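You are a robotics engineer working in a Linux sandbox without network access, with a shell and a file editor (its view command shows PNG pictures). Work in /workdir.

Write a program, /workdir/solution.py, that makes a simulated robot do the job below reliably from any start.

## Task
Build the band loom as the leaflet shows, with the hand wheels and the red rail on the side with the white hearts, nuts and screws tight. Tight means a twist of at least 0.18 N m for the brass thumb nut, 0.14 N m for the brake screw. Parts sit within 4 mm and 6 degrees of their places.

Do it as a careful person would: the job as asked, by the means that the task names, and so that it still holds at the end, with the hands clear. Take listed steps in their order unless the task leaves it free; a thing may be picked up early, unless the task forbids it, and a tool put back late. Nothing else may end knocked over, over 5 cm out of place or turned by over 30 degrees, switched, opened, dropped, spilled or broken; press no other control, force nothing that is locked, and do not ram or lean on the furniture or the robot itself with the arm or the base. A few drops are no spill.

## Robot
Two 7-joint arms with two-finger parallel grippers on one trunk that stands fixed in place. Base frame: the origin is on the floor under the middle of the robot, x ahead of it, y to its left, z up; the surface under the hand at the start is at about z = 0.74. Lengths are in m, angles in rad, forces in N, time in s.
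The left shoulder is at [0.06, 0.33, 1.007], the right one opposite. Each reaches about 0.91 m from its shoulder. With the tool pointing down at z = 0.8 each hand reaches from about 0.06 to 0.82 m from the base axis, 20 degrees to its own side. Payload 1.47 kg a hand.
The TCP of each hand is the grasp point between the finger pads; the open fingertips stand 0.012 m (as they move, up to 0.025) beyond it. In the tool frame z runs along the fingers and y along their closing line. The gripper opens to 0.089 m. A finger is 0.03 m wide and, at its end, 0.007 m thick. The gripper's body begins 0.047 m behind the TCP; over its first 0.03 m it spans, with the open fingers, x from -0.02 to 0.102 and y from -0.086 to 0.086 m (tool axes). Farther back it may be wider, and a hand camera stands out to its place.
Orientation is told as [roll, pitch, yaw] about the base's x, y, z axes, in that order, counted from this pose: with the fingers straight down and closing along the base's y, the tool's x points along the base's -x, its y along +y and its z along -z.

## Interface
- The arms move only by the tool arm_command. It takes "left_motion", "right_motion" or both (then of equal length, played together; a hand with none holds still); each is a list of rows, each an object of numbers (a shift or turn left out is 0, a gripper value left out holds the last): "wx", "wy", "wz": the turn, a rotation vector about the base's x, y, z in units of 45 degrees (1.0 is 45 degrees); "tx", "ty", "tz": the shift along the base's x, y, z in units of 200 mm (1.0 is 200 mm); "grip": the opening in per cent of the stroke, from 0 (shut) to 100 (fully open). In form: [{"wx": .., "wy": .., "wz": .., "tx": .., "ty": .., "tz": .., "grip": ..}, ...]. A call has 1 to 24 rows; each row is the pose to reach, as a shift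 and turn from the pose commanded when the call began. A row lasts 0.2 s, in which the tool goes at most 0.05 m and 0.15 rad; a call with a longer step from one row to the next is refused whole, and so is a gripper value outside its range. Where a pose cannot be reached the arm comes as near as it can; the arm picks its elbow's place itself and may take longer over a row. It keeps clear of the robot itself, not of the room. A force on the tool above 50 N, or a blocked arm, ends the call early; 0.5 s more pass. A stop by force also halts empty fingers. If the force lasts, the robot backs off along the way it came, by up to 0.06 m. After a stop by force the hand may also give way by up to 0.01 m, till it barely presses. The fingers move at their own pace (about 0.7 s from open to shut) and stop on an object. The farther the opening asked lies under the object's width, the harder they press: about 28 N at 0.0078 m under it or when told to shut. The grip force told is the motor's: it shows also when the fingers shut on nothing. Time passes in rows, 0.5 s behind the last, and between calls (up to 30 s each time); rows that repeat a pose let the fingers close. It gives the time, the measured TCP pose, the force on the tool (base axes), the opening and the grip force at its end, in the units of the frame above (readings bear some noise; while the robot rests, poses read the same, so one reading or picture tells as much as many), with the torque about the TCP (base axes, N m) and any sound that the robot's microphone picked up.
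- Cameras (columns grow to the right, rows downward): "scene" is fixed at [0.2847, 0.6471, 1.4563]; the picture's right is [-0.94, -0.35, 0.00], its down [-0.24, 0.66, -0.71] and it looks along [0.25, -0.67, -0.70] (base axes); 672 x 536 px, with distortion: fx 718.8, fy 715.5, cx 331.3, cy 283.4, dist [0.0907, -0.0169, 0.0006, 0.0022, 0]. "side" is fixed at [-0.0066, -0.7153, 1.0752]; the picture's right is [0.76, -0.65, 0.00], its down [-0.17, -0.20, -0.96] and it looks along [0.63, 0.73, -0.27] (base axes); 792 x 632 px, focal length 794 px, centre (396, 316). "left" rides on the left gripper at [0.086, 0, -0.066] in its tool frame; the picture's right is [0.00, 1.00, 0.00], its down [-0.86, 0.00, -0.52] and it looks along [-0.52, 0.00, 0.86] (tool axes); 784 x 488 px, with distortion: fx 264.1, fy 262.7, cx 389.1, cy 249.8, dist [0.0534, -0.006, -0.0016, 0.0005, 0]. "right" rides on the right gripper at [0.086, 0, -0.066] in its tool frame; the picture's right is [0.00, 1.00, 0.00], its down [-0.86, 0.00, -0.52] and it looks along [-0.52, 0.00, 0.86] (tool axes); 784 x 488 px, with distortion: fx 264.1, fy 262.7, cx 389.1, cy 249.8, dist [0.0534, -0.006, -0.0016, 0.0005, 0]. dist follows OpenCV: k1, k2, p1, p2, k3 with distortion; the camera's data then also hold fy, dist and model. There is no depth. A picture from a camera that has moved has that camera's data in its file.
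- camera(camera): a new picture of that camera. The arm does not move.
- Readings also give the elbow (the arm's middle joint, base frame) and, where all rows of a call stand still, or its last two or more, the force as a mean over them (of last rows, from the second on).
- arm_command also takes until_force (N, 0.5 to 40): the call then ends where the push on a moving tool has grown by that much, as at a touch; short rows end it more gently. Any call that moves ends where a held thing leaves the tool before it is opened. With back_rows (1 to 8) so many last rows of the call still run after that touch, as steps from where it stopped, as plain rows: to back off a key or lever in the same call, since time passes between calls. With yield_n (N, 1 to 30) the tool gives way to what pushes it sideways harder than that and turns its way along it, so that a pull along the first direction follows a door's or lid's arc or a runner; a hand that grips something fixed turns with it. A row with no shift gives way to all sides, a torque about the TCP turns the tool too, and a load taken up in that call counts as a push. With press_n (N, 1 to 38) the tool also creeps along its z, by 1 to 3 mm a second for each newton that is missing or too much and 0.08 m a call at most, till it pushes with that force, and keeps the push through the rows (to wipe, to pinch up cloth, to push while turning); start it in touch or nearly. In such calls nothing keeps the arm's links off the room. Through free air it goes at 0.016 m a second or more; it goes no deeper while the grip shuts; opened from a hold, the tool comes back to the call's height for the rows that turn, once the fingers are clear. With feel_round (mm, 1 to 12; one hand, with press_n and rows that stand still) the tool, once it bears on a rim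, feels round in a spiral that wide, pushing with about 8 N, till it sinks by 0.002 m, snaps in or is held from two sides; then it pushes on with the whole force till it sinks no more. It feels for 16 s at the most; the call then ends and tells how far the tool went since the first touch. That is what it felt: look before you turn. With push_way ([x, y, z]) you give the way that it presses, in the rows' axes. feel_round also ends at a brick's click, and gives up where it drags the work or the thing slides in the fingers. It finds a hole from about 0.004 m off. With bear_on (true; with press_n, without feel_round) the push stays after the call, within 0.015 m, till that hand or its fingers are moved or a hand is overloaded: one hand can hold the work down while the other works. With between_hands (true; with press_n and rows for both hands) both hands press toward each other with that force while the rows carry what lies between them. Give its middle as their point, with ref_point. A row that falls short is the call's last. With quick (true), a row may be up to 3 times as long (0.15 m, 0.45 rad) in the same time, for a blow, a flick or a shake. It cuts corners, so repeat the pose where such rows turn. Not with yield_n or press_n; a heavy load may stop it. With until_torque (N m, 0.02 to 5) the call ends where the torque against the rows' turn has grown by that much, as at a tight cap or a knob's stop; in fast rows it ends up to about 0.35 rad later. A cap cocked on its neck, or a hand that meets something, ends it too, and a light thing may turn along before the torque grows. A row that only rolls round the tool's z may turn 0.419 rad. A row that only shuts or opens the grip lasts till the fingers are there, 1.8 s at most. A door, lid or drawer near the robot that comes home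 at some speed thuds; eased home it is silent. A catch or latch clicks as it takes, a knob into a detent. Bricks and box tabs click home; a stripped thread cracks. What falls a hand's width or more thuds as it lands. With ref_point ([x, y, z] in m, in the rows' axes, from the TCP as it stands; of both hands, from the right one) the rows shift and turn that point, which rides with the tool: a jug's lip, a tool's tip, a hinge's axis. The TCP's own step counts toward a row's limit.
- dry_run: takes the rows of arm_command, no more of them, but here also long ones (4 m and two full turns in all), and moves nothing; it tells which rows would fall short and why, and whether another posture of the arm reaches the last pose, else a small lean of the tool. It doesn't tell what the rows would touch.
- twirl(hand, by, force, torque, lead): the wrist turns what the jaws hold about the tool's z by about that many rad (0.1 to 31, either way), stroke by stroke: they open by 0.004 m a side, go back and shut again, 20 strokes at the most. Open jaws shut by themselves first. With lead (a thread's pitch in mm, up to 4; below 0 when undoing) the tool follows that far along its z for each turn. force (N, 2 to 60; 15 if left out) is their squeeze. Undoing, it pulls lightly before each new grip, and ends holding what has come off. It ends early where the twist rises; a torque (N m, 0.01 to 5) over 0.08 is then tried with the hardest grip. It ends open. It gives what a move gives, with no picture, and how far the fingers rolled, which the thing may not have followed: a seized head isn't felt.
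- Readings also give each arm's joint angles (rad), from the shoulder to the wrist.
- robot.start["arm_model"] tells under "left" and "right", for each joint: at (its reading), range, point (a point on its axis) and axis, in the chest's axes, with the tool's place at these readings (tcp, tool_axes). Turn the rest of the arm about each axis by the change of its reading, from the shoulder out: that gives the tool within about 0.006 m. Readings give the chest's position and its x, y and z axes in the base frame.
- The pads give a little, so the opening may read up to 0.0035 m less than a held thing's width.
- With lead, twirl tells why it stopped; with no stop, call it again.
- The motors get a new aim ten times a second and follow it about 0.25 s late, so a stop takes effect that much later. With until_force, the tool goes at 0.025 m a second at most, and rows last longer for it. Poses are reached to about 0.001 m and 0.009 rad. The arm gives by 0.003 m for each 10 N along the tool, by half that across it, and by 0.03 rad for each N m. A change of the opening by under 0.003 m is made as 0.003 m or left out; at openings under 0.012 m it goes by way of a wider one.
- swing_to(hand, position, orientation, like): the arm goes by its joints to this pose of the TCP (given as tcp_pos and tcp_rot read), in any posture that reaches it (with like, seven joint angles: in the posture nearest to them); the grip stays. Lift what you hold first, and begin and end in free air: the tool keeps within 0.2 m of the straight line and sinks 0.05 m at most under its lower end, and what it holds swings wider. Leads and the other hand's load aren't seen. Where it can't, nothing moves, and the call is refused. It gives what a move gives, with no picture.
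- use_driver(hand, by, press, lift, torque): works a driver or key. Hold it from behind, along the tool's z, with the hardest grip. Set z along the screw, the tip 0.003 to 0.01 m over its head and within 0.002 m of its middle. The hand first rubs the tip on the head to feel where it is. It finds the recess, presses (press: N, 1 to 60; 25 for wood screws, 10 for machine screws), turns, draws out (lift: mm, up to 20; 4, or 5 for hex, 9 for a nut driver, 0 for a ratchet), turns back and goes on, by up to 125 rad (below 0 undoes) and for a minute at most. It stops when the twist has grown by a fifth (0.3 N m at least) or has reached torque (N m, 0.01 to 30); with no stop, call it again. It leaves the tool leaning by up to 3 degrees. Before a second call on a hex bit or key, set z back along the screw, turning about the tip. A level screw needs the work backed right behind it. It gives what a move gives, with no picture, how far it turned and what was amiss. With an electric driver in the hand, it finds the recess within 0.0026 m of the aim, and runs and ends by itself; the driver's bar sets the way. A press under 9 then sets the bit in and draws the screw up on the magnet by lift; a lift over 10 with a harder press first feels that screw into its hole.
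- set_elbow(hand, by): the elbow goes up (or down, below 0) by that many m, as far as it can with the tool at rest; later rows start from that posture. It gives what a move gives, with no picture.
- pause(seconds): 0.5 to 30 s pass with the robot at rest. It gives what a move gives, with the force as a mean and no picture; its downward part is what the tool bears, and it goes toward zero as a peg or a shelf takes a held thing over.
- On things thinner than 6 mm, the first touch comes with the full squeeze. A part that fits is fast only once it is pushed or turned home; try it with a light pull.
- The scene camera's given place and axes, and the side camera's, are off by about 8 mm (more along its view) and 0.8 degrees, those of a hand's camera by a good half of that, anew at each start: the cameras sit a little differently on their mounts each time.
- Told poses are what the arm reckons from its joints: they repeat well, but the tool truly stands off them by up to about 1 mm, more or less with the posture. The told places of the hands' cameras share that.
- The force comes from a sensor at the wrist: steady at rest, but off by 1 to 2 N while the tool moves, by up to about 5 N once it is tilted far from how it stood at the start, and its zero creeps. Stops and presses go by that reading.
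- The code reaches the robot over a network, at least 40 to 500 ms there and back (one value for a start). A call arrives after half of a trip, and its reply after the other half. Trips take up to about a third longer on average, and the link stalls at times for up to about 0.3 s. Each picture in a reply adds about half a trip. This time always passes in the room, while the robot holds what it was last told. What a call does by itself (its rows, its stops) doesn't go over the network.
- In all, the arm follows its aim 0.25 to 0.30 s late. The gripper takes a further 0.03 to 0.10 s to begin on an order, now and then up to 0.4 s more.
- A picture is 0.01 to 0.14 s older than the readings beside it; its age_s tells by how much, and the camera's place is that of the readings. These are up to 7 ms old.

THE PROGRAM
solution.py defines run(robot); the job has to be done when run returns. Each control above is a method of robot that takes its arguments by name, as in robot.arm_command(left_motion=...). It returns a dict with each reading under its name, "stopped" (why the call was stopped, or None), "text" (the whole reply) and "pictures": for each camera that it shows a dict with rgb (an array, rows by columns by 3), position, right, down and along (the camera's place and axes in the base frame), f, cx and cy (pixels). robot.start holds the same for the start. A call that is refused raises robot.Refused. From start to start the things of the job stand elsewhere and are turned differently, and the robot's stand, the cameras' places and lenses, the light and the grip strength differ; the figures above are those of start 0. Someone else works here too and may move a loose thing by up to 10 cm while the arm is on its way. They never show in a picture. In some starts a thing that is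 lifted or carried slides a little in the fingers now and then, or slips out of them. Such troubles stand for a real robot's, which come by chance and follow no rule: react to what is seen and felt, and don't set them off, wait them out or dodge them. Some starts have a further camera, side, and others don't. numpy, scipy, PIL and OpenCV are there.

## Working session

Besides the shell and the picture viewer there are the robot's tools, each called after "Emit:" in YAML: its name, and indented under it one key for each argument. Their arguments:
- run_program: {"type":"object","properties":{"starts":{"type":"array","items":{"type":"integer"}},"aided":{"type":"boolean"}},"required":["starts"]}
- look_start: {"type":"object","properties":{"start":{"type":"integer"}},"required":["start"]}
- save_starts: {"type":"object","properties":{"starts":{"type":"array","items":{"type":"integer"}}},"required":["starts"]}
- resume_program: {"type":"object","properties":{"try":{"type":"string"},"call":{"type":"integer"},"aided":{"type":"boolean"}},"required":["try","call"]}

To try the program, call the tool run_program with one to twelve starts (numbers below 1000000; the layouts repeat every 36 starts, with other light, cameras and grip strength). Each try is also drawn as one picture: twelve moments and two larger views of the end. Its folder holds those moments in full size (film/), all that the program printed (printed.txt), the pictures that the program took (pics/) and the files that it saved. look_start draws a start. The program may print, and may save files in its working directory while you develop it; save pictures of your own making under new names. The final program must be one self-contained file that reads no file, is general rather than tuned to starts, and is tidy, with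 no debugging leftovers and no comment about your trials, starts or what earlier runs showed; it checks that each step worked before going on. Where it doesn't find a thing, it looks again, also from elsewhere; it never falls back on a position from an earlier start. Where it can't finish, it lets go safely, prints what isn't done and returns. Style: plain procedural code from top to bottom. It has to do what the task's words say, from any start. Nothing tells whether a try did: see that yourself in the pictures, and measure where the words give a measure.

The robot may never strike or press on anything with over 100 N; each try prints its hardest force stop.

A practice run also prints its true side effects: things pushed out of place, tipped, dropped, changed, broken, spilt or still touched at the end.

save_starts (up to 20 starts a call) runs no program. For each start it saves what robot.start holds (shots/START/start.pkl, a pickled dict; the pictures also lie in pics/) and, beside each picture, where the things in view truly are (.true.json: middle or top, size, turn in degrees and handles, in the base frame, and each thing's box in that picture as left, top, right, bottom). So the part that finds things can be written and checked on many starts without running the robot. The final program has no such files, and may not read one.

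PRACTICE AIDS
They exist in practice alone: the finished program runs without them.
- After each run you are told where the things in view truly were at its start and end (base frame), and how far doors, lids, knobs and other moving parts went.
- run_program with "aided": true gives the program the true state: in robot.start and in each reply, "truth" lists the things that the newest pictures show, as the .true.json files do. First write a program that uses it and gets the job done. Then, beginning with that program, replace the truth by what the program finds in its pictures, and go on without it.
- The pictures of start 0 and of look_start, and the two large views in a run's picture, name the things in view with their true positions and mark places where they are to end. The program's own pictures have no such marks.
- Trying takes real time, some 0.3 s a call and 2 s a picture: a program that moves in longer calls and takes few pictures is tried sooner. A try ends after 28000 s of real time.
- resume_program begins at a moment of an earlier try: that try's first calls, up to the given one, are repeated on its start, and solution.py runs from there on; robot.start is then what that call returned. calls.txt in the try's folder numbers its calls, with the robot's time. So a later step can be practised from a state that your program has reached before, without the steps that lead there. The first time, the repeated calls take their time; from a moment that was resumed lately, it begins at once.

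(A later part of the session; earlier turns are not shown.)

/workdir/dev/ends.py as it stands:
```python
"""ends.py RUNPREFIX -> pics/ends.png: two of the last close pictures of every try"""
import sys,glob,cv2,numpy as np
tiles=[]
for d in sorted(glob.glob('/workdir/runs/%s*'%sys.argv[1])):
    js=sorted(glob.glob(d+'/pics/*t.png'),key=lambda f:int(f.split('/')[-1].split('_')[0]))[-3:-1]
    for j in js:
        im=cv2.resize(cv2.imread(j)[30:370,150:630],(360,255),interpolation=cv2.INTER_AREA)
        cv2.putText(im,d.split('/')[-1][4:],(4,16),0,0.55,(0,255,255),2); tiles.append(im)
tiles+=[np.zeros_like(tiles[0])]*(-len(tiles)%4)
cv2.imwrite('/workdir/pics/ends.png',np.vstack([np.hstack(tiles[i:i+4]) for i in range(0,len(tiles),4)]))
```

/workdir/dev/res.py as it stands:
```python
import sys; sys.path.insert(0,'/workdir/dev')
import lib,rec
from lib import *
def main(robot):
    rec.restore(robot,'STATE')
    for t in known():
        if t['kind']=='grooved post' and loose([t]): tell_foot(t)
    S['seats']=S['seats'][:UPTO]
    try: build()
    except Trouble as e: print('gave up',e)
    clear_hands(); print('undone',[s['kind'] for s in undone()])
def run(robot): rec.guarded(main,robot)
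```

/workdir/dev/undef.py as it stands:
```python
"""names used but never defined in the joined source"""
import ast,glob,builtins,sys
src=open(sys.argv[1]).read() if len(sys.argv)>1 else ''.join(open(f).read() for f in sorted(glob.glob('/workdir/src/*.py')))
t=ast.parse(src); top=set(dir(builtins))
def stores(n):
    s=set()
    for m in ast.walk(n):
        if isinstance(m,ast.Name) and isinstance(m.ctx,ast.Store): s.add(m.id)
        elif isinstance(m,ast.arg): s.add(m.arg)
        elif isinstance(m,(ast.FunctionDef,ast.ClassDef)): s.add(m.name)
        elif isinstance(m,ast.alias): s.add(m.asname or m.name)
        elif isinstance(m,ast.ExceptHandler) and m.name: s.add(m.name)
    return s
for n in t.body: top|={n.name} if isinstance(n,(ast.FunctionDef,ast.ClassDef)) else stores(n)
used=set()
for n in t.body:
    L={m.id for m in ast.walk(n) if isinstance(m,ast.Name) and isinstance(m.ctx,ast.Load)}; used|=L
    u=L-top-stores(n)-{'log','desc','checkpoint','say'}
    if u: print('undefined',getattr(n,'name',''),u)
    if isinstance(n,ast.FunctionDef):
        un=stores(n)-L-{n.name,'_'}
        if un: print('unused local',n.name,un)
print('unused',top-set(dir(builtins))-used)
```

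```bash
cd /workdir; cat src/h_handle.py
```

```text
# ---------------------------------------------------------------- keeping track

def seated():
    return [seat["part"] for seat in S["seats"] if seat["part"]]


def claim(thing):
    """Notes the seat in which a thing sits, or on whose thread it stands."""
    model = S["models"][thing["kind"]]
    for seat in empty_seats(thing["kind"]):
        goal = spot_pose(seat)
        x, y, z = thing["pose"][:3, 3] - goal[:3, 3]
        z -= np.clip(z, -THREAD * bool(seat["torque"]), 0)
        angle = angles_to(model, thing["pose"][:3, :3], goal[None, :3, :3])[0]
        leeway = 3 if seat["turned"] > 6 else 1
        if length(np.array([x, y, z])) < 3 * MM * leeway and angle < np.clip(0.2 / model["radius"], 1.5, 8) * leeway:
            seat["part"] = thing


def covered(thing):
    """Whether a part lies on this one, or did when it was last seen."""
    boxes = placed_boxes(S["models"][thing["kind"]], shifted(thing["pose"], 0.01 * Z))
    parts = [(part["kind"], part["pose"]) for part in seated()]
    parts += [(part["kind"], part["last"]) for part in lost(S["things"])]
    return any(gaps(boxes, placed_boxes(S["models"][kind], T)).min() < -2 * MM
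               for kind, T in parts if T[2, 3] > thing["pose"][2, 3] + 5 * MM)


def loose(things):
    return [thing for thing in things if not any(thing is part for part in seated())]


def shift_loom(T):
    """Gives the base a new pose, and with it the parts in their seats."""
    base = every("base")[0]
    back, base["pose"] = inverse(base["pose"]), levelled(T, BASE_Z)
    for part in seated():
        part["pose"] = base["pose"] @ back @ part["pose"]


def refit(thing, views, others):
    """Fits a resting thing anew in close views; gives how well and how fully it shows there, and its pose."""
    kind = thing["kind"]
    flat = laid_flat(S["models"][kind], thing["pose"])
    give = 0.002 if flat is not None and length(step_between(flat, thing["pose"])[3:]) < 0.02 else 0.02
    spread = (0.002, 0.002, give / 20, give, give, 0.05)
    T = fit_pose(kind, thing["pose"], views, others, (6, 4, 3, 2, 1.5, 1.5), spread)
    return *agreement(kind, T, views, others), T


def follow_loom(views, held=()):
    """Measures the base anew, for the work may have dragged it; tells how well it shows."""
    base, fits = every("base")[0], []
    model, others, start = S["models"]["base"], known([base]) + list(held), base["pose"]
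    x, y, angle = (a.ravel() for a in np.meshgrid(np.arange(-24, 25, 2), np.arange(-24, 25, 2), np.arange(-6, 7)))
    tries, scores = start @ pose(np.c_[x, y, 0 * x] * MM, turn(Z, angle)), np.zeros(len(x))
    for view in views:
        edges = shown_edges(model, start, view, others)[::2]
        if len(edges):
            scores += len(edges) * outline_match(model, tries, prepared(view, "blue", ()), 2 * MM, edges)[1]
    for T, bonus in ((start, 0.03), (tries[np.argmax(scores)], 0)):
        shift_loom(T)
        score, count, T = refit(base, views, others)
        fits.append((score * (count > 0.05) + bonus, T))
    score, T = max(fits, key=lambda fit: fit[0])
    log("loom", np.round([fit[0] for fit in fits], 2), (step_between(start, T) * 1000)[[0, 1, 5]].round(1))
    shift_loom(T if score > SURE else start)
    return score


def lose(thing):
    """Notes that a thing is not known to be where it was."""
    thing.update(last=thing["pose"], pose=None)
    for seat in S["seats"]:
        if seat["part"] is thing:
            seat["part"] = None


def check_round(views, things):
    """Makes sure that those of the things that are near by are where they were."""
    missing = []
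    for thing in things:
        near = [view for view in views if length(view["camera"][:3, 3] - thing["pose"][:3, 3]) < 0.32]
        if near and thing["kind"] not in ("mat", "leaflet", "base"):
            score, count, T = refit(thing, near, known([thing]))
            moved = len(near) > 1 and length(T[:3, 3] - thing["pose"][:3, 3]) > (3 + thing.get("doubts", 0)) * MM
            log("   round", thing["kind"], round(score, 2), round(count, 2), (step_between(thing["pose"], T) * 1000).round(1)) if count > 0.5 and score < 0.45 or len(views) > 1 and not loose([thing]) else None
            if count > 0.5 and (moved or score < 0.28 - 0.14 * thing.get("doubts", 0)):
                missing.append(thing)
    for thing in missing:
        lose(thing)
    if missing:
        raise Trouble(f"the {missing[0]['kind']} does not show where it was")


def find_again(thing):
    """Looks for a thing at its last place, then round it, then everywhere."""
    last = thing["last"][:3, 3].copy()
    views = look_closer(last, 3, 0.2 + S["models"][thing["kind"]]["size"] / 3)
    find([thing], views, last, 0.012, 0.45 - 0.05 * thing.get("doubts", 0), True)
    if thing["pose"] is None and not seek([thing], views, last, 0.14):
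        if thing["kind"] not in GRIPS:
            S["things"] = [other for other in S["things"] if other is not thing]
            return
        seek_everywhere([thing], views, 1)
    stayed = length(thing["pose"][:3, 3] - thing["last"][:3, 3]) < 4 * MM
    thing.update(doubts=thing.get("doubts", 0) + 1 if stayed else 0, views=None)
    claim(thing)
    if thing["doubts"] > 1:
        check_round(views, loose(known([thing])))
    log("found again", thing["kind"], desc(thing["pose"]), round(thing["merit"], 2), stayed, "loose" if loose([thing]) else "seated")


def check_loom():
    """Looks at the loom from several sides, follows it if it was moved, and checks the parts that may have left it."""
    base = every("base")[0]
    views = look_closer(on_base(0, 0, 20), 3, 0.24)
    if follow_loom(views) < SURE:
        things, S["things"] = S["things"], [thing for thing in S["things"] if thing["kind"] == "mat"]
        fits = [c for c in candidates("base", views, base["pose"][:3, 3], 0.13, False, 2) if c["merit"] > 0.25]
        S["things"] = things
        if fits:
            shift_loom(aligned(S["models"]["base"], base["pose"], max(fits, key=lambda c: c["merit"])["pose"]))
            follow_loom(views)
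    parts = [seat["part"] for seat in S["seats"] if seat["part"] and not (seat["torque"] and seat["tight"])]
    check_round(views, [part for part in parts if not covered(part)])


def locate(spot, view, held=()):
    """Measures in a picture what a spot is on; tells whether that shows."""
    under = spot["on"]
    if under["kind"] == "mat":
        return True
    if follow_loom([view], held) < SURE and under["kind"] == "base":
        return False
    if under["kind"] != "base":
        score, _, T = refit(under, [view], known([under]) + list(held))
        log("ref", round(score, 2), (step_between(under["pose"], T) * 1000).round(1))
        if score < LIKELY:
            return False
        under["pose"] = T
    return True


# ---------------------------------------------------------------- picking up and setting down

def reach_in(hand, tool):
    """Goes the last stretch along the fingers; tells whether they got there without meeting anything."""
    rows = [backed(tool, d * MM) for d in (10, 7.5, 5, 2.5, 0)]
    stopped = move(hand, backed(tool, 0.04), rest=1) or move(hand, rows, until_force=4)
    return not stopped or length(step_between(tool, tool_pose(hand))[:3]) < 3 * MM


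def back_off(hand, gap):
    grip(hand, gap)
    move(hand, backed(tool_pose(hand), APPROACH), pace=0.4, rest=1)


def pick_up(way):
    """Looks at the part from close by, grips it and lifts it."""
    hand, thing, gap = way["hand"], way["thing"], way["width"] + way["play"]
    travel(hand, backed(way["take"], APPROACH), gap)
    view = take_view(hand)
    score, _, T = refit(thing, [view], known([thing]))
    step = step_between(thing["pose"], T)
    log("pick", thing["kind"], round(score, 2), (step * 1000).round(1), desc(T))
    if score < 0.48 - 0.12 * thing.get("doubts", 0) or length(step[:3]) > 5 * MM * (1 + thing.get("doubts", 0)):
        lose(thing)
        raise Trouble(f"the {thing['kind']} does not show where it was")
    tool, thing["pose"] = T @ inverse(thing["pose"]) @ way["take"], T
    check_round([view], loose(known([thing])))
    depth, reached = depth_of(thing), reach_in(hand, tool)
    if reached:
        grip(hand, 0)
    lose(thing)
    if not reached or not -2.8 * MM < finger_gap(hand) - way["width"] < 1.2 * MM:
        S["failed"].append((hand, way["take"]))
        back_off(hand, gap)
        raise Trouble(f"the {thing['kind']} was not gripped as planned")
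    off = apply(inverse(tool_pose(hand)), tool[:3, 3]) * [1, 0, 1]
    thing.update(in_hand=pose(off) @ inverse(way["grip"]), width=finger_gap(hand), doubts=0)
    S["held"][hand] = thing
    if move(hand, shifted(tool_pose(hand), Z * (depth + HOVER)), pace=0.3, until_force=7):
        let_go(hand, gap)
        lose(thing)
        raise Trouble(f"the {thing['kind']} could not be lifted")


def see_in_hand(hand, view, doubt=0.1):
    """Measures how the part sits between the fingers; a slide has to fit better than no slide by the doubt."""
    thing, tool, others = S["held"][hand], view["tool"], known()
    kind, start, view = thing["kind"], view["tool"] @ thing["in_hand"], dict(view, gap=view["gap"] + 3 * MM)
    model, level = S["models"][kind], unit(np.cross(tool[:3, 1], Z))
    axes = np.stack([level, tool[:3, 1], np.cross(level, tool[:3, 1])], 1)
    pad = pose(apply(tool, Z * (tip_reach(thing["width"]) - 6 * MM)), axes)
    expected = len(shown_edges(model, start, view, others))

    def fit(shift, angle, spread, doubt):
        guess = pad @ pose(np.array(shift) * MM, turn(Y, angle)) @ inverse(pad) @ start
        T = fit_pose(kind, guess, [view], others, (5, 4, 3, 2), (7e-4, 1e-3, spread[0], 0.003, spread[1], 0.003), axes)
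        aside, across, rise, _, angle, _ = step_between(np.eye(4), inverse(pad) @ T @ inverse(start) @ pad)
        shown = min(len(shown_edges(model, T, view, others)) / max(expected, 1), 1)
        cost = doubt * (2 if -rise < 2 * MM and abs(angle) < 0.1 else 1) + 15 * abs(aside) + max(-4 * rise, 30 * rise)
        cost += (0.35 + (9 if model["round"] else 3) * doubt) * abs(angle)
        return agreement(kind, T, [view], others)[0] * shown - cost, across / MM, T

    fits = [fit((aside, across, 0), 0, (15e-5, 0.002), 0) for aside in (-1.5, 0, 1.5) for across in (-1.5, 0, 1.5)]
    across = max(fits, key=lambda fit: fit[0])[1]
    fits += [fit((0, across, -drop), angle, (0.004, 0.04), doubt)
             for drop in (-3, 0, 3, 6, 10, 15) for angle in (0, -6, 6, -13, 13, -22, 22)]
    worth, _, T = max(fits, key=lambda fit: fit[0])
    log("in hand", *[f"{f[0]:.2f} {(step_between(np.eye(4), inverse(pad) @ f[2] @ inverse(start) @ pad) * 1000)[[0, 1, 2, 4]].round(1)}" for f in (max(fits[:9], key=lambda fit: fit[0]), max(fits[9:], key=lambda fit: fit[0]))], "SLID" * bool(worth > max(f[0] for f in fits[:9])))
    if worth > 0.22:
        thing["in_hand"] = inverse(tool) @ T
    return worth


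def line_up(way, doubt):
    """Holds the part over its spot and measures both in one picture; gives the tool pose that seats it."""
    hand, thing, spot, tool = way["hand"], way["thing"], way["spot"], way["put"]
    model, checked = S["models"][thing["kind"]], False
    for _ in range(5):
        tool = aligned(model, tool @ thing["in_hand"], spot_pose(spot)) @ inverse(thing["in_hand"])
        if length(step_between(tool, way["put"]) * np.repeat([1, 0.05], 3)) > 5 * MM and np.isinf(efforts(
                tool[None], way["width"], PLAY / 2, spot["depth"], obstacles())[HANDS.index(hand), 0]):
            raise Trouble(f"the {thing['kind']} has slid too far in the fingers")
        travel(hand, shifted(tool, Z * (spot["depth"] + HOVER)))
        view = take_view(hand)
        see_in_hand(hand, view, doubt)
        if not locate(spot, view, [dict(thing, pose=view["tool"] @ thing["in_hand"])]) and not checked:
            check_loom()
            checked = True
            continue
        better = aligned(model, tool @ thing["in_hand"], spot_pose(spot)) @ inverse(thing["in_hand"])
        step = step_between(tool, better)
        if length(step[:3]) < 4 * MM and length(step[3:]) < 0.07:
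            return better
    raise Trouble(f"the {thing['kind']} could not be lined up")


def sink(hand, goal, level=np.inf):
    """Lowers the tool gently onto a pose till it bears; below the level, it makes sure that it didn't just graze."""
    while True:
        rises = np.arange(tool_pose(hand)[2, 3] - goal[2, 3], 0, -1.25 * MM)[1:]
        stopped = move(hand, shifted(goal, np.outer(np.r_[rises, 0], Z)), until_force=4)
        if not stopped or tool_pose(hand)[2, 3] > level - 0.7 * MM:
            return
        level = tool_pose(hand)[2, 3]


def lower(hand, tool, depth, patience):
    """Lowers the part into its seat; tells how much too high it ends.

    Where it meets a rim, it is lifted a little and tried at the likeliest place that has not failed yet,
    and rather on the side to which the rim pushes it.
    """
    across = unit(tool[:3, 1] * [1, 1, 0])
    grid = np.stack(np.meshgrid(np.arange(-16, 17), np.arange(-12, 13)), 2) * 0.2
    prior, shifts = np.exp(-length(grid / [0.8, 0.6])), MM * grid @ [np.cross(Z, across), across]
    aim, lift, level, tries, unloaded = tool, depth + HOVER, np.inf, 0, contact_force(hand)
    while True:
        move(hand, [pose([*tool_pose(hand)[:2, 3], tool[2, 3] + lift], tool[:3, :3]), shifted(aim, lift * Z)], rest=1)
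        sink(hand, shifted(aim, -5 * MM * Z), tool[2, 3] + level)
        here, push = tool_pose(hand)[:3, 3], (contact_force(hand) - unloaded)[:2]
        left, tries = here[2] - tool[2, 3], tries - 1
        log("left", round(left * 1000, 1), "aim, at", (np.array([np.cross(Z, across), across]) @ np.c_[aim[:3, 3] - tool[:3, 3], here - tool[:3, 3]] * 1000).T.ravel().round(1), "push", (np.array([np.cross(Z, across), across])[:, :2] @ push).round(1))
        if left < level - 3 * MM:
            level, aims, chances, tries = left, shifted(aim, shifts), prior, 6 if left < SLACK else patience
        if left < 2 * MM or not tries:
            return left
        away = aims[..., :2, 3] - here[:2]
        chances = chances * (1 - 0.85 * np.exp(-(length(away) / (0.55 * MM)) ** 4))
        chances = chances * (1 - 0.3 * np.exp(-(length(aims[..., :2, 3] - aim[:2, 3]) / (0.4 * MM)) ** 2))
        chances = chances * np.exp(np.clip(length(push) - 1.2, 0, 1) * np.tanh(away @ unit(push) / (0.5 * MM)))
        aim, lift = aims.reshape(-1, 4, 4)[np.argmax(cv2.GaussianBlur(chances, (0, 0), 2))], left + 2.5 * MM


def let_go(hand, gap):
    thing = S["held"][hand]
    thing["pose"], S["held"][hand] = tool_pose(hand) @ thing["in_hand"], None
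    back_off(hand, gap)


def set_down(way):
    """Sets the held part in its spot, lets go, and sees that it stays there.

    A toppled post that will not enter its pit is taken to be on its head.  A screw may roll or tip on the mat,
    and a part that is put aside may have sat askew in the fingers, so these have to be found anew.
    """
    hand, thing, spot, left = way["hand"], way["thing"], way["spot"], 0
    for doubt in (0.1, 0.03):
        tool = line_up(way, doubt)
        if spot["depth"]:
            left = lower(hand, tool, spot["depth"], 10 if thing.get("toppled") else 32)
        else:
            sink(hand, shifted(tool, -0.015 * Z))
        if left < SLACK:
            break
        move(hand, shifted(tool_pose(hand), Z * (spot["depth"] + HOVER - left)), pace=0.2)
    else:
        if thing.get("toppled") and left < 0.02:
            thing["in_hand"] = thing["in_hand"] @ pose(R=turn(Y, 180))
        raise Trouble(f"the {thing['kind']} did not go in")
    let_go(hand, way["width"] + way["play"])
    view = take_view(hand)
    shown = locate(spot, view, [thing])
    thing["pose"] = aligned(S["models"][thing["kind"]], thing["pose"], spot_pose(spot))
    score, _, T = refit(thing, [view], known([thing]))
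    step = step_between(thing["pose"], T)
    log("placed", round(score, 2), (step * 1000).round(1))
    if "torque" in spot:
        spot.update(tight=not spot["torque"], turned=0)
    if not shown or left > 3 * MM or score < 0.35 or length(step[:3]) > 2.5 * MM or length(step[3:]) > 0.08:
        lose(thing)
        raise Trouble(f"the {thing['kind']} needs a second look")
    if spot["on"]["kind"] == "mat" or "rail" in thing["kind"]:
        thing["pose"] = T
    claim(thing)
    if spot["on"]["kind"] == "mat" and (thing["kind"] == "screw" or "take" not in way):
        lose(thing)
    check_round([view], loose(known([thing])))


def put_aside(hand):
    """Sets the held part down on the mat or back in its holder; failing that, on what is under it."""
    thing, mat, around = S["held"][hand], every("mat")[0], obstacles()
    see_in_hand(hand, take_view(hand))
    grips = dict(tools=inverse(thing["in_hand"])[None], widths=np.array([thing["width"]]))
    spots = stopovers(thing, around)
    if thing["kind"] in HOLDERS and any(length(holder["pose"][:2, 3] - thing["last"][:2, 3]) < 0.01
                                        for holder in every(HOLDERS[thing["kind"]])):
        spots.append(make_spot(mat, inverse(mat["pose"]) @ thing["last"], 0.018))
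    here, ways = tool_pose(hand), []
    for spot in spots:
        costs, tools = holds(thing["kind"], spot, around, grips, np.array([True]), PLAY / 2)
        cost, put = costs[HANDS.index(hand), 0], tools[HANDS.index(hand), 0]
        cost += 3 * length(put[:3, 3] - here[:3, 3]) - 100 * spot["depth"]
        ways.append(dict(cost=cost, hand=hand, thing=thing, spot=spot, put=put, width=thing["width"], play=PLAY / 2))
    ways.sort(key=lambda way: way["cost"])
    for way in [way for way in ways if way["cost"] < 99][:2]:
        try:
            return set_down(way)
        except Trouble:
            if not S["held"][hand]:
                raise
    if ways:
        here = tool_pose(hand)
        travel(hand, pose([*spot_pose(ways[0]["spot"])[:2, 3], max(here[2, 3], CRUISE_Z + 0.048)], here[:3, :3]))
    let_down(hand)


def let_down(hand):
    """Lowers the held part till it bears on whatever is under it, and lets go."""
    thing = S["held"][hand]
    sink(hand, shifted(tool_pose(hand), Z * (TABLE_Z - tool_pose(hand)[2, 3])))
    let_go(hand, thing["width"] + PLAY)
    lose(thing)


def push_free(thing):
    """Pushes a part that can't be gripped where it lies into the open, with shut fingers."""
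    thing["doubts"] = 1
    way = way_out(thing)
    hand, tool = way["hand"], way["tool"]
    S["failed"].append((hand, tool))
    travel(hand, backed(tool, APPROACH), 0)
    reached = reach_in(hand, tool)
    if reached and way["on_top"]:
        sink(hand, shifted(tool, -8 * MM * Z))
        move(hand, shifted(tool_pose(hand), way["shift"]), pace=0.05, press_n=4, push_way=[0, 0, -1])
    elif reached:
        move(hand, shifted(tool, way["shift"]), pace=0.2, until_force=5)
        move(hand, shifted(tool_pose(hand), -4 * MM * unit(way["shift"])))
    back_off(hand, 0)


def fasten(seat):
    """Grips a nut or screw that stands on its thread from above, and turns it till it is tight."""
    thing, kind = seat["part"], seat["kind"]
    radius, underside = S["models"][kind]["drums"][0, :2]
    gap, rise = 2 * radius + PLAY, underside + 2 * MM + tip_reach(2 * radius) - THREAD
    tools = pose(spot_pose(seat)[:3, 3] + rise * Z, turn(Z, np.arange(0, 360, 15)) @ TOOL_AT_ZERO)
    costs = efforts(tools, 2 * radius, PLAY, HOVER, obstacles([thing]))
    k, g = np.unravel_index(np.argmin(costs), costs.shape)
    if np.isinf(costs[k, g]):
        raise Blocked(f"the {kind} can't be reached from above")
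    hand = HANDS[k]
    travel(hand, backed(tools[g], APPROACH), gap)
    on_thread(seat, take_view(hand))
    home, stopped = pose(spot_pose(seat)[:3, 3] + rise * Z, tools[g, :3, :3]), None
    if not reach_in(hand, backed(home, THREAD - thread_run(seat))):
        stopped = "the fingers met something"
        S["failed"].append((hand, tools[g]))
    for _ in range(0 if stopped else 4):
        reply = command("twirl", hand=hand, by=15, lead=PITCH / MM, torque=seat["torque"])
        stopped, seat["turned"] = reply["stopped"], seat["turned"] + abs(reply["fingers rolled"])
        if stopped:
            break
        if tool_pose(hand)[2, 3] < home[2, 3] + 0.5 * MM:
            move(hand, backed(tool_pose(hand), 2.5 * MM))
    back_off(hand, gap)
    log("turned", seat["turned"])
    drop = on_thread(seat, take_view(hand))
    if "torque" not in str(stopped) or max(drop, thread_run(seat)) < 0.75 * THREAD:
        lose(thing)
        raise Trouble(f"the {kind} is not tight: {stopped}")
    seat["tight"] = True
    thing["pose"] = aligned(S["models"][kind], thing["pose"], shifted(spot_pose(seat), -THREAD * Z))


def thread_run(seat):
    """How far the turns made so far should have taken a nut or screw down its thread."""
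    return min(seat["turned"] * PITCH / (2 * np.pi), THREAD)


def on_thread(seat, view):
    """Makes sure that a nut or screw is on its thread, and measures how far down it is."""
    thing, kind = seat["part"], seat["kind"]
    shown, axis, others = locate(seat, view), spot_pose(seat), known([thing])
    spread = (4e-4, 4e-4, 0.004, 0.01, 0.01, 1e-4)
    fits = [fit_pose(kind, shifted(axis, -drop * Z), [view], others, spread=spread)
            for drop in np.arange(0, 1.1 * THREAD, THREAD / 2)]
    score, T = max(((agreement(kind, T, [view], others)[0], T) for T in fits), key=lambda fit: fit[0])
    log("on thread", round(score, 2), (step_between(axis, T) * 1000).round(1), desc(T))
    thing["pose"] = shifted(axis, -thread_run(seat) * Z)
    if score * (shown or thing.get("doubts", 0) > 0) < 0.3 - 0.1 * thing.get("doubts", 0):
        lose(thing)
        raise Trouble(f"the {kind} does not show on its thread")
    return axis[2, 3] - T[2, 3]
```

```bash
cd /workdir; ls runs/028_start2042; cat runs/028_start2042/printed.txt; sed -n 85,112p runs/028_start2042/calls.txt | cut -c1-260; cat dev/res.sh; cat dev/rec.py; cat dev/build.py
```

```text
calls.txt
film
film.png
pics
printed.txt
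solution.py
Trying again: the right hand was stopped on its way: fell short
Trying again: the notched post needs a second look
Trying again: the screw does not show where it was
Trying again: the screw does not show where it was
Trying again: the screw needs a second look
The loom is built.
85 201.9 s arm_command
86 203.4 s arm_command
87 203.5 s camera
88 209.0 s arm_command
89 210.0 s arm_command
90 214.8 s arm_command
91 217.1 s arm_command
92 217.2 s camera
93 218.4 s arm_command
94 221.1 s arm_command
95 222.7 s arm_command
96 224.5 s arm_command
97 226.8 s arm_command
98 227.9 s arm_command
99 228.8 s arm_command
100 230.8 s arm_command
101 233.5 s arm_command
102 234.6 s arm_command
103 234.7 s camera
104 238.4 s arm_command
105 238.5 s camera
106 242.9 s arm_command
107 243.0 s camera
108 243.7 s camera
109 249.3 s arm_command
110 254.2 s arm_command
111 255.9 s arm_command
112 255.9 s camera
#!/bin/bash
# res.sh run call upto
sed "s#STATE#/workdir/runs/$1/state$2.pkl#; s#UPTO#$3#" /workdir/dev/res.py > /workdir/solution.py
"""dev: logging and recording around the src modules"""
import lib,pickle,time,traceback,numpy as np,cv2,resource
from lib import S,desc
T0=time.time(); NP=[0]; TRUTH=[None]
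def log(*a):
    with open('log.txt','a') as f: print(f"[{time.time()-T0:4.0f} {S['reading']['time'] if 'reading' in S else 0:4.0f}]",*a,file=f)
lib.log=log
lib.say=lambda *a:None
_cmd=lib.command; NC=[0]
def command(control,**k):
    try: r=_cmd(control,**k)
    except Exception as e: log('REFUSED',control,str(e)[:300]); raise
    NC[0]+=1
    if control=='camera':
        h=k['camera']; p=dict(r['pictures'][h]); p['rgb']=cv2.imencode('.png',p['rgb'])[1]; TRUTH[0]=r.get('truth')
        with open('rec.bin','ab') as f: pickle.dump(dict(picture=p,hand=h,tool=lib.joint_state(h)[0],levers=lib.joint_state(h)[1],gap=lib.finger_gap(h),truth=r.get('truth'),call=NC[0],mount=dict(S['mount']),zero=dict(S['zero']),things=[dict(kind=t['kind'],pose=t['pose']) for t in S['things']],held=S['held'][h] and dict(kind=S['held'][h]['kind'],in_hand=S['held'][h]['in_hand'],width=S['held'][h]['width'])),f)
        log(f'#{NC[0]} picture {NP[0]}',h); NP[0]+=1
    else:
        h=k.get('hand') or ('left' if 'left_motion' in k else 'right')
        o={a:b for a,b in k.items() if a not in('hand','left_motion','right_motion','position','orientation','like','push_way')}
        log(f"#{NC[0]} {control[:5]} {h[0]} n={len(k.get(h+'_motion',[]))} {o or ''} p={np.round(np.array(r[h+'_tcp_pos'])*1000,1).tolist()} r={np.round(np.degrees(r[h+'_tcp_rot'])).astype(int).tolist()} F={r[h+'_contact_force']} gap={r[h+'_finger_gap']*1000:.1f} q357={np.round(r[h+'_joint angles'],1)[[2,4,6]].tolist()} {(r['stopped'] or '').replace('the force on the tool changed by as much as was asked; the commanded pose now lies on the row','touch').split(chr(39)+'s line')[0]}")
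        extra=[l for l in r['text'].split('\n') if l and not l.startswith(('left_','right_','chest','time','left joints','right joints','stopped','truth'))]
        if extra: log('    ',extra)
    return r
lib.command=command
lib.desc=desc
def checkpoint(tag=''):
    if S['reading']['time']>4200: raise RuntimeError('dev time cap')
    pickle.dump({k:v for k,v in S.items() if k not in('robot','models')},open(f'state{NC[0]}.pkl','wb')); log(f'=== checkpoint {NC[0]} {tag} {resource.getrusage(0).ru_maxrss>>10}MB cpu {time.process_time():.0f}')
    if NC[0] and not S.get('listed'):
        S['listed']=1
        for t in S['things']: log('  have',t['kind'],desc(t['pose']),round(t.get('merit',0),2))
lib.checkpoint=checkpoint
def restore(robot,path):
    S.update(pickle.load(open(path,'rb'))); S['robot']=robot; S['reading']=robot.start
    S['models']={k:lib.make_model(v) for k,v in lib.SHAPES.items()}; NC[0]=int(path.split('state')[-1][:-4])
def show_truth(kinds=None):
    for t in (TRUTH[0] or []):
        k=lib.NAMES.get(t['name'],t['name'])
        if kinds is None or k in kinds: log('   truth',k,t['centre'],t.get('yaw'),t.get('tilt'))
def guarded(f,*a):
    try: f(*a)
    except Exception: print(traceback.format_exc()[-900:]); log(traceback.format_exc())
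    log('END')
"""build.py final|dev -> /workdir/solution.py"""
import sys,glob,re
src=''.join(open(f).read() for f in sorted(glob.glob('/workdir/src/*.py')))
if sys.argv[1]=='final':
    lines=[l for l in src.split('\n') if not re.match(r'\s*(log|checkpoint)\(',l)]
    src='\n'.join(lines).replace('say(','print(')
    src=re.sub(r'\n+(# -{20})',r'\n\n\n\1',src)
else:
    rec=open('/workdir/dev/rec.py').read().split('\n',1)[1]
    rec=rec.replace('import lib,','import ').replace('from lib import S,desc\n','')
    rec=re.sub(r'^lib\.(\w+)=\1\n','',rec,flags=re.M).replace('lib.','')
    desc=re.search(r'^def desc.*?\n.*?\n',open('/workdir/dev/lib.py').read(),re.M|re.S)[0]
    src+='\n\n'+desc+rec+'\n_run=run\ndef run(robot): guarded(_run,robot)\n'
open(sys.argv[2] if len(sys.argv)>2 else '/workdir/solution.py','w').write(src)
```

```bash
cd /workdir; cp solution.py dev/final_b028_check.py; python3 dev/build.py dev; sed -i "s/S\['reading'\]\['time'\]>4200/S['reading']['time']>330/" solution.py; grep -n "dev time cap" solution.py; python3 dev/undef.py; python3 dev/ends.py 028_
```

```text
2101:    if S['reading']['time']>330: raise RuntimeError('dev time cap')
unused {'run'}
```

Emit:
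run_program:
  starts: [2042,2045]

```text
start 2042: the program ran to its end; ended at 361 s after 156 calls; force stops 0; side effects: none; picture: runs/029_start2042/film.png
truly, at the start (base frame, m): notched post middle [0.676, 0.312, 0.782], turned 108.0 degrees; notched post middle [0.613, 0.369, 0.782], turned -60.0 degrees; notched post middle [0.834, 0.202, 0.749], turned -86.0 degrees; notched post middle [0.8, 0.071, 0.774], turned -78.0 degrees; grooved post middle [0.566, 0.449, 0.782], turned -173.0 degrees; wooden washer middle [0.404, 0.259, 0.749], turned 163.0 degrees; grooved post middle [0.756, 0.423, 0.782], turned 51.0 degrees; wooden washer middle [0.56, 0.37, 0.752], turned -90.0 degrees; warp beam middle [0.612, -0.145, 0.77], turned -90.0 degrees; cloth beam middle [0.612, -0.215, 0.77], turned -90.0 degrees; brake rail middle [0.465, 0.08, 0.757], turned -90.0 degrees; plain rail middle [0.742, 0.08, 0.757], turned -90.0 degrees; rigid heddle middle [0.66, -0.305, 0.796], turned -90.0 degrees; brass thumb nut middle [0.425, 0.444, 0.755], turned -116.0 degrees; brass thumb nut middle [0.423, 0.128, 0.755], turned -19.0 degrees; brake screw middle [0.435, -0.307, 0.761], turned 54.0 degrees
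truly, at the end (base frame, m): notched post middle [0.678, -0.03, 0.79], turned 90.0 degrees; notched post middle [0.542, -0.03, 0.79], turned -90.0 degrees; notched post middle [0.542, 0.19, 0.79], turned -90.0 degrees; notched post middle [0.678, 0.19, 0.79], turned -91.0 degrees; grooved post middle [0.566, 0.449, 0.782], turned -173.0 degrees; wooden washer middle [0.404, 0.259, 0.749], turned 162.0 degrees; grooved post middle [0.756, 0.423, 0.782], turned 51.0 degrees; wooden washer middle [0.56, 0.37, 0.752], turned -90.0 degrees; warp beam middle [0.612, -0.145, 0.77], turned -90.0 degrees; cloth beam middle [0.612, -0.215, 0.77], turned -90.0 degrees; brake rail middle [0.465, 0.08, 0.757], turned -90.0 degrees; plain rail middle [0.742, 0.08, 0.757], turned -90.0 degrees; rigid heddle middle [0.66, -0.305, 0.796], turned -90.0 degrees; brass thumb nut middle [0.425, 0.444, 0.755], turned -116.0 degrees; brass thumb nut middle [0.423, 0.128, 0.755], turned -19.0 degrees; brake screw middle [0.437, -0.307, 0.761], turned 4.0 degrees
Giving up (RuntimeError): dev time cap
Not done: grooved post, grooved post, warp beam, cloth beam, red rail, blue rail, washer, washer, nut, nut, screw, screw, heddle

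start 2045: the program ran to its end; ended at 375 s after 178 calls; force stops 0; side effects: none; picture: runs/029_start2045/film.png
truly, at the start (base frame, m): notched post middle [0.711, 0.206, 0.782], turned -111.0 degrees; notched post middle [0.518, 0.362, 0.782], turned -109.0 degrees; notched post middle [0.692, 0.142, 0.782], turned -112.0 degrees; notched post middle [0.653, 0.307, 0.782], turned 22.0 degrees; grooved post middle [0.591, 0.244, 0.782], turned 137.0 degrees; wooden washer middle [0.396, 0.173, 0.752], turned -101.0 degrees; grooved post middle [0.765, 0.268, 0.758], turned -81.0 degrees; wooden washer middle [0.618, 0.376, 0.752], turned -24.0 degrees; warp beam middle [0.562, -0.245, 0.77], turned -90.0 degrees; cloth beam middle [0.562, -0.315, 0.77], turned -90.0 degrees; brake rail middle [0.415, -0.02, 0.757], turned -90.0 degrees; plain rail middle [0.692, -0.02, 0.757], turned -90.0 degrees; rigid heddle middle [0.61, -0.405, 0.796], turned -90.0 degrees; brass thumb nut middle [0.533, 0.189, 0.755], turned -4.0 degrees; brass thumb nut middle [0.411, 0.371, 0.755], turned 54.0 degrees; brake screw middle [0.518, -0.432, 0.761], turned 174.0 degrees
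truly, at the end (base frame, m): notched post middle [0.628, -0.13, 0.79], turned -90.0 degrees; notched post middle [0.628, 0.09, 0.79], turned -90.0 degrees; notched post middle [0.492, -0.13, 0.79], turned -90.0 degrees; notched post middle [0.653, 0.307, 0.782], turned 22.0 degrees; grooved post middle [0.591, 0.244, 0.782], turned 137.0 degrees; wooden washer middle [0.396, 0.173, 0.752], turned -101.0 degrees; grooved post middle [0.765, 0.268, 0.758], turned -81.0 degrees; wooden washer middle [0.618, 0.376, 0.752], turned -24.0 degrees; warp beam middle [0.562, -0.245, 0.77], turned -90.0 degrees; cloth beam middle [0.562, -0.315, 0.77], turned -90.0 degrees; brake rail middle [0.415, -0.02, 0.757], turned -90.0 degrees; plain rail middle [0.692, -0.02, 0.757], turned -90.0 degrees; rigid heddle middle [0.61, -0.405, 0.796], turned -90.0 degrees; brass thumb nut middle [0.533, 0.189, 0.755], turned -4.0 degrees; brass thumb nut middle [0.411, 0.371, 0.755], turned 54.0 degrees; brake screw middle [0.518, -0.43, 0.761], turned 89.0 degrees
Giving up (RuntimeError): dev time cap
Not done: notched post, grooved post, grooved post, warp beam, cloth beam, red rail, blue rail, washer, washer, nut, nut, screw, screw, heddle
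```

```bash
cd /workdir; cut -c1-230 runs/029_start2042/log.txt | sed -n '/checkpoint/,$p' | awk 'NR>60' | grep -v "  have" | head -130
```

```text
[ 304  199] #85 arm_c l n=3 {'until_force': 7} p=[614.0, 367.2, 825.7] r=[0, 0, -150] F=[0.0, 0.3, -0.4] gap=32.0 q357=[0.1, -0.1, 0.5] 
[ 309  203] #86 arm_c l n=15  p=[541.0, -30.8, 831.8] r=[0, 0, 180] F=[0.1, 0.3, -0.3] gap=32.0 q357=[0.4, -0.3, 0.8] 
[ 310  203] #87 picture 32 left
[ 310  203] in hand 0.56 [-0.2  1.  -0.  -0.1] 0.38 [ 0.5  0.9 -0.7  7.2] 
[ 310  203] loom [0.92 0.89] [ 0.5 -0.3  0.7]
[ 312  205] #88 arm_c l n=3  p=[542.0, -29.9, 831.6] r=[0, 0, 180] F=[-0.1, 0.1, -0.5] gap=32.0 q357=[0.4, -0.3, 0.8] 
[ 320  209] #89 arm_c l n=20 {'until_force': 4} p=[542.3, -30.2, 807.1] r=[0, 0, -180] F=[0.3, 0.0, -0.4] gap=32.0 q357=[0.3, -0.3, 0.8] 
[ 325  211] #90 arm_c l n=8 {'until_force': 4} p=[542.1, -30.0, 804.1] r=[0, 0, 180] F=[0.5, -0.7, 0.3] gap=32.0 q357=[0.4, -0.3, 0.8] stopped in row 6 (left hand): touch
[ 328  212] #91 arm_c l n=5 {'until_force': 4} p=[541.9, -30.0, 804.1] r=[0, 0, 180] F=[0.0, -0.4, 0.4] gap=32.0 q357=[0.3, -0.3, 0.8] stopped in row 4 (left hand): touch
[ 328  212] left 0.3 aim, at [ 0.   0.  -0.1  0.1] push [-0.1  0.7]
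[ 330  214] #92 arm_c l n=1  p=[541.6, -29.0, 804.2] r=[0, 0, 180] F=[0.0, 0.3, -0.2] gap=46.1 q357=[0.3, -0.3, 0.8] 
[ 331  215] #93 arm_c l n=4  p=[542.7, -29.3, 859.5] r=[0, 0, 180] F=[-0.1, 0.4, -0.3] gap=46.1 q357=[0.4, -0.2, 0.8] 
[ 332  215] #94 picture 33 left
[ 332  215] loom [0.88 0.85] [-0.3  0.  -0.3]
[ 332  215] placed 0.77 [-0.2  0.1 -0.   0.3  0.2  1. ]
[ 332  215] === checkpoint 94 notched post 271MB cpu 116
[ 332  215] PLAN notched post right 2.9 final
[ 336  221] #95 arm_c l n=20  p=[328.4, 519.7, 1058.6] r=[0, 0, -145] F=[0.1, 0.6, -0.2] gap=46.1 q357=[-0.1, -0.1, 0.1] 
[ 336  222] #96 arm_c l n=2  p=[331.1, 520.5, 1060.9] r=[0, 0, -145] F=[0.0, 0.3, -0.3] gap=46.1 q357=[-0.1, -0.1, 0.1] 
[ 340  227] #97 arm_c r n=20  p=[778.1, -78.2, 913.3] r=[2, 26, -175] F=[0.2, -0.1, -0.1] gap=45.5 q357=[0.2, -0.4, 0.5] 
[ 341  230] #98 arm_c r n=8  p=[759.4, 61.5, 844.2] r=[0, 30, -168] F=[0.1, 0.0, 0.1] gap=45.5 q357=[0.1, -0.5, 0.6] 
[ 342  230] #99 picture 34 right
[ 342  230] pick notched post 0.8 [-0.4  0.8  0.   0.3  0.  -0.6] [800.6, 71.0, 773.5] yaw 102.0 tilt 0.0
[ 343  232] #100 arm_c r n=2  p=[765.6, 64.0, 832.8] r=[0, 30, -168] F=[0.1, -0.2, 0.1] gap=45.5 q357=[0.1, -0.5, 0.6] 
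[ 344  234] #101 arm_c r n=5 {'until_force': 4} p=[786.0, 68.0, 798.1] r=[0, 30, -168] F=[-0.1, 0.0, 0.0] gap=45.5 q357=[0.2, -0.4, 0.5] 
[ 346  236] #102 arm_c r n=1  p=[786.2, 68.1, 798.6] r=[0, 30, -169] F=[-0.1, 0.0, 0.1] gap=32.0 q357=[0.2, -0.4, 0.5] 
[ 348  238] #103 arm_c r n=3 {'until_force': 7} p=[785.5, 68.9, 828.9] r=[0, 30, -169] F=[-0.1, -0.1, -0.1] gap=32.0 q357=[0.2, -0.4, 0.5] 
[ 350  240] #104 arm_c r n=8  p=[664.0, 188.4, 843.1] r=[0, 30, -180] F=[-0.1, 0.1, 0.1] gap=32.0 q357=[0.1, -0.6, 1.0] 
[ 351  240] #105 picture 35 right
[ 351  240] in hand 0.68 [ 0.2 -0.7  0.  -0.6] 0.49 [ 0.1 -0.7  0.7 -4.1] 
[ 351  240] loom [0.81 0.78] [-0.4  0.  -1.2]
[ 353  242] #106 arm_c r n=3  p=[663.7, 188.3, 842.2] r=[0, 30, 180] F=[0.1, -0.1, 0.0] gap=32.0 q357=[0.1, -0.6, 1.1] 
[ 361  247] #107 arm_c r n=20 {'until_force': 4} p=[663.0, 188.7, 817.7] r=[0, 30, -180] F=[1.0, 2.1, 0.6] gap=32.0 q357=[0.1, -0.6, 1.1] 
[ 365  249] #108 arm_c r n=7 {'until_force': 4} p=[663.8, 188.9, 814.4] r=[0, 30, 180] F=[-0.3, 2.2, 0.6] gap=32.0 q357=[0.1, -0.6, 1.1] stopped in row 6 (right hand): touch
[ 369  250] #109 arm_c r n=4 {'until_force': 4} p=[663.6, 188.9, 814.3] r=[0, 30, 180] F=[-0.9, 2.7, 3.9] gap=32.0 q357=[0.1, -0.6, 1.1] 
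[ 369  250] left -0.8 aim, at [ 0.   0.   0.2 -0.7] push [-0.8 -2.6]
[ 371  252] #110 arm_c r n=1  p=[663.7, 188.7, 814.2] r=[0, 30, 180] F=[0.0, 0.1, 0.2] gap=46.4 q357=[0.1, -0.6, 1.1] 
[ 372  253] #111 arm_c r n=4  p=[635.5, 187.1, 858.1] r=[1, 30, -180] F=[0.2, 0.1, 0.2] gap=46.4 q357=[0.1, -0.6, 1.1] 
[ 373  253] #112 picture 36 right
[ 373  253] loom [0.71 0.68] [0.2 0.3 1.8]
[ 373  253] placed 0.78 [  0.4   0.3   0.    0.1   0.1 -11.5]
[ 373  253] === checkpoint 112 notched post 271MB cpu 117
[ 376  253] PLAN notched post left 5.1 stop
[ 380  261] #113 arm_c r n=20  p=[553.7, -427.3, 1058.4] r=[7, 9, 155] F=[0.3, 0.8, 0.3] gap=46.4 q357=[-0.1, -0.2, 0.4] 
[ 382  264] #114 arm_c r n=8  p=[331.2, -520.8, 1059.5] r=[0, 0, 145] F=[0.0, 0.1, 0.2] gap=46.4 q357=[-0.3, -0.2, 0.2] 
[ 384  269] #115 arm_c l n=20  p=[794.5, 198.3, 822.6] r=[0, 15, -176] F=[0.0, -0.2, 0.3] gap=46.1 q357=[0.1, -0.2, 0.4] 
[ 385  269] #116 picture 37 left
[ 385  269] pick notched post 0.69 [-0.3 -0.5 -0.  -0.1 -0.  -3. ] [834.3, 201.1, 748.7] yaw 94.0 tilt 90.0
[ 386  270] #117 arm_c l n=2  p=[796.4, 198.9, 807.2] r=[0, 15, -176] F=[-0.3, -0.5, 0.1] gap=46.1 q357=[0.1, -0.2, 0.4] 
[ 387  273] #118 arm_c l n=5 {'until_force': 4} p=[808.0, 199.9, 768.5] r=[0, 15, -176] F=[-0.1, -0.1, 0.0] gap=46.1 q357=[0.1, -0.2, 0.4] 
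[ 388  274] #119 arm_c l n=1  p=[808.0, 199.8, 768.9] r=[0, 15, -176] F=[0.1, -0.3, -0.2] gap=32.0 q357=[0.1, -0.2, 0.4] 
[ 390  276] #120 arm_c l n=3 {'until_force': 7} p=[807.5, 199.6, 799.3] r=[0, 15, -176] F=[0.2, 0.0, -0.5] gap=32.0 q357=[0.1, -0.2, 0.3] 
[ 395  281] #121 arm_c l n=20  p=[439.8, -211.6, 813.0] r=[0, 15, 90] F=[0.0, 0.4, -0.8] gap=32.0 q357=[0.6, -0.3, -0.5] 
[ 396  282] #122 arm_c l n=3  p=[439.2, -208.9, 788.0] r=[0, 15, 90] F=[0.1, 0.3, -0.7] gap=32.0 q357=[0.5, -0.4, -0.5] 
[ 397  282] #123 picture 38 left
[ 397  282] in hand 0.70 [-0.3 -0.6  0.1  0.1] 0.49 [-0.3 -0.6 -0.1 18.3] 
[ 402  286] #124 arm_c l n=20 {'until_force': 4} p=[439.3, -209.0, 777.1] r=[0, 15, 90] F=[0.4, 0.3, -0.7] gap=32.0 q357=[0.5, -0.4, -0.5] stopped in row 13 (left hand): touch
[ 404  287] #125 arm_c l n=12 {'until_force': 4} p=[439.3, -209.1, 777.1] r=[0, 15, 90] F=[0.2, 0.2, -0.4] gap=32.0 q357=[0.5, -0.4, -0.5] stopped in row 3 (left hand): touch
[ 406  288] #126 arm_c l n=1  p=[439.2, -209.1, 777.0] r=[0, 15, 90] F=[0.1, 0.3, -0.7] gap=46.1 q357=[0.5, -0.4, -0.5] 
[ 406  289] #127 arm_c l n=4  p=[439.1, -193.9, 829.9] r=[0, 15, 90] F=[0.1, 0.1, -0.7] gap=46.1 q357=[0.6, -0.3, -0.5] 
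[ 407  289] #128 picture 39 left
[ 407  289] placed 0.65 [ 0.4  0.2  0.  -0.  -0.   0.1]
[ 407  289]    round screw 0.04 1.0 [-0.6 -0.3 -0.  -0.1 -0.   1.7]
[ 407  289]    round screw 0.42 1.0 [ 0.7 -0.5  0.   0.1  0.   2.1]
[ 407  289] TROUBLE the screw does not show where it was
[ 410  295] #129 arm_c l n=20  p=[478.8, 406.5, 1035.2] r=[3, 3, -179] F=[-0.1, 0.2, -0.2] gap=46.1 q357=[0.2, 0.1, -0.3] 
[ 412  297] #130 arm_c l n=7  p=[329.2, 519.9, 1060.1] r=[0, 0, -145] F=[0.1, 0.2, -0.2] gap=46.1 q357=[0.0, 0.0, -0.0] 
[ 413  300] #131 arm_c r n=11  p=[521.4, -287.4, 901.7] r=[-9, -1, 179] F=[-0.1, 0.0, -0.1] gap=88.7 q357=[-0.1, 0.2, -0.1] 
[ 414  300] #132 picture 40 right
[ 417  305] #133 arm_c r n=16  p=[528.6, -294.9, 901.7] r=[9, -1, -89] F=[-0.1, 0.1, -0.1] gap=88.7 q357=[-0.1, -0.1, -1.5] 
[ 417  305] #134 picture 41 right
[ 420  310] #135 arm_c r n=20  p=[515.2, -271.1, 899.5] r=[-17, 4, 140] F=[0.0, -0.1, 0.0] gap=88.7 q357=[-0.0, 0.3, 0.5] 
[ 421  313] #136 arm_c r n=10  p=[510.2, -268.5, 901.5] r=[-16, -14, 90] F=[0.0, 0.0, -0.1] gap=88.7 q357=[0.0, 0.4, 1.3] 
[ 422  313] #137 picture 42 right
[ 423  313] found again screw [553.2, -264.9, 760.3] yaw -167.1 tilt 90.0 0.59 True loose
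[ 423  313] === checkpoint 137 notched post 271MB cpu 123
[ 427  313] PLAN notched post right 3.4 final
[ 432  323] #138 arm_c r n=20  p=[446.8, -296.4, 848.4] r=[-24, 28, -134] F=[-0.4, -0.3, -0.4] gap=45.5 q357=[-0.2, 0.8, -1.7] 
[ 434  325] #139 arm_c r n=8  p=[439.5, -295.0, 816.0] r=[0, 45, -90] F=[-0.6, 0.0, -0.7] gap=45.5 q357=[-0.2, 0.9, -2.5] 
[ 434  325] #140 picture 43 right
[ 434  325] pick notched post 0.67 [-0.3 -0.2  0.   0.1  0.   0.6] [439.6, -235.8, 757.0] yaw 180.0 tilt 90.0
[ 434  325]    round screw 0.39 1.0 [  0.1  -1.2   0.   -0.   -0.  -10.4]
[ 435  326] #141 arm_c r n=2  p=[439.2, -284.1, 806.1] r=[0, 45, -90] F=[-0.4, -0.1, -0.6] gap=45.5 q357=[-0.2, 1.0, -2.6] 
[ 437  329] #142 arm_c r n=5 {'until_force': 4} p=[438.9, -256.3, 777.3] r=[0, 45, -90] F=[-0.4, -0.1, -0.8] gap=45.5 q357=[-0.1, 1.1, -2.6] 
[ 439  330] #143 arm_c r n=1  p=[439.0, -256.5, 777.5] r=[0, 45, -90] F=[-0.5, -0.1, -0.7] gap=32.0 q357=[-0.1, 1.1, -2.6] 
[ 441  332] #144 arm_c r n=3 {'until_force': 7} p=[438.6, -256.4, 807.3] r=[0, 45, -90] F=[-0.6, -0.2, -0.5] gap=32.0 q357=[-0.1, 1.0, -2.5] 
[ 447  337] #145 arm_c r n=20  p=[554.5, 95.0, 953.9] r=[-1, -36, -12] F=[0.5, 0.3, -0.2] gap=32.0 q357=[0.2, -0.8, -1.6] 
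[ 450  339] #146 arm_c r n=9  p=[519.4, 189.2, 837.5] r=[0, -45, 0] F=[0.1, 0.2, -0.2] gap=32.0 q357=[0.1, -1.2, -1.3] 
[ 451  339] #147 picture 44 right
[ 451  339] in hand 0.60 [-0.3  0.1 -0.1 -0. ] 0.37 [-0.1  0.1 -0.1  6.1] 
[ 451  339] loom [0.78 0.75] [-0.3 -0.3 -0.7]
[ 453  341] #148 arm_c r n=3  p=[521.0, 189.3, 839.1] r=[-1, -45, 0] F=[0.0, 0.0, -0.3] gap=32.0 q357=[0.1, -1.2, -1.3] 
[ 462  346] #149 arm_c r n=20 {'until_force': 4} p=[521.2, 188.6, 813.3] r=[0, -45, 0] F=[1.2, 0.7, -0.6] gap=32.0 q357=[0.1, -1.2, -1.2] 
[ 468  348] #150 arm_c r n=9 {'until_force': 4} p=[521.1, 189.0, 810.1] r=[0, -45, 0] F=[1.6, 0.4, 1.0] gap=32.0 q357=[0.1, -1.2, -1.2] stopped in row 7 (right hand): touch
[ 471  349] #151 arm_c r n=4 {'until_force': 4} p=[520.9, 189.0, 810.0] r=[0, -45, 0] F=[2.6, 1.2, 0.5] gap=32.0 q357=[0.1, -1.2, -1.2] stopped in row 4 (right hand): touch
[ 471  349] left -0.2 aim, at [ 0.   0.  -0.3  0.1] push [-2.5  1. ]
[ 473  350] #152 arm_c r n=1  p=[520.0, 188.7, 810.1] r=[0, -45, 0] F=[0.1, 0.2, 0.0] gap=46.4 q357=[0.1, -1.2, -1.2] 
[ 474  352] #153 arm_c r n=4  p=[480.3, 188.9, 849.4] r=[0, -45, 0] F=[0.1, 0.0, 0.1] gap=46.4 q357=[0.1, -1.2, -1.2] 
[ 475  352] #154 picture 45 right
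[ 475  352] loom [0.8  0.77] [-0.3  0.3 -0.2]
[ 475  352] placed 0.67 [-0.2  0.1 -0.  -0.  -0.2  8.7]
[ 478  357] #155 arm_c r n=20  p=[557.1, -339.9, 1022.3] r=[21, -14, -126] F=[0.1, 0.3, 0.3] gap=46.4 q357=[-0.2, -0.5, -0.6] 
[ 480  361] #156 arm_c r n=17  p=[329.6, -518.8, 1059.5] r=[0, 0, 145] F=[-0.1, 0.2, -0.2] gap=46.4 q357=[-0.4, -0.2, 0.2] 
[ 480  361] END
```

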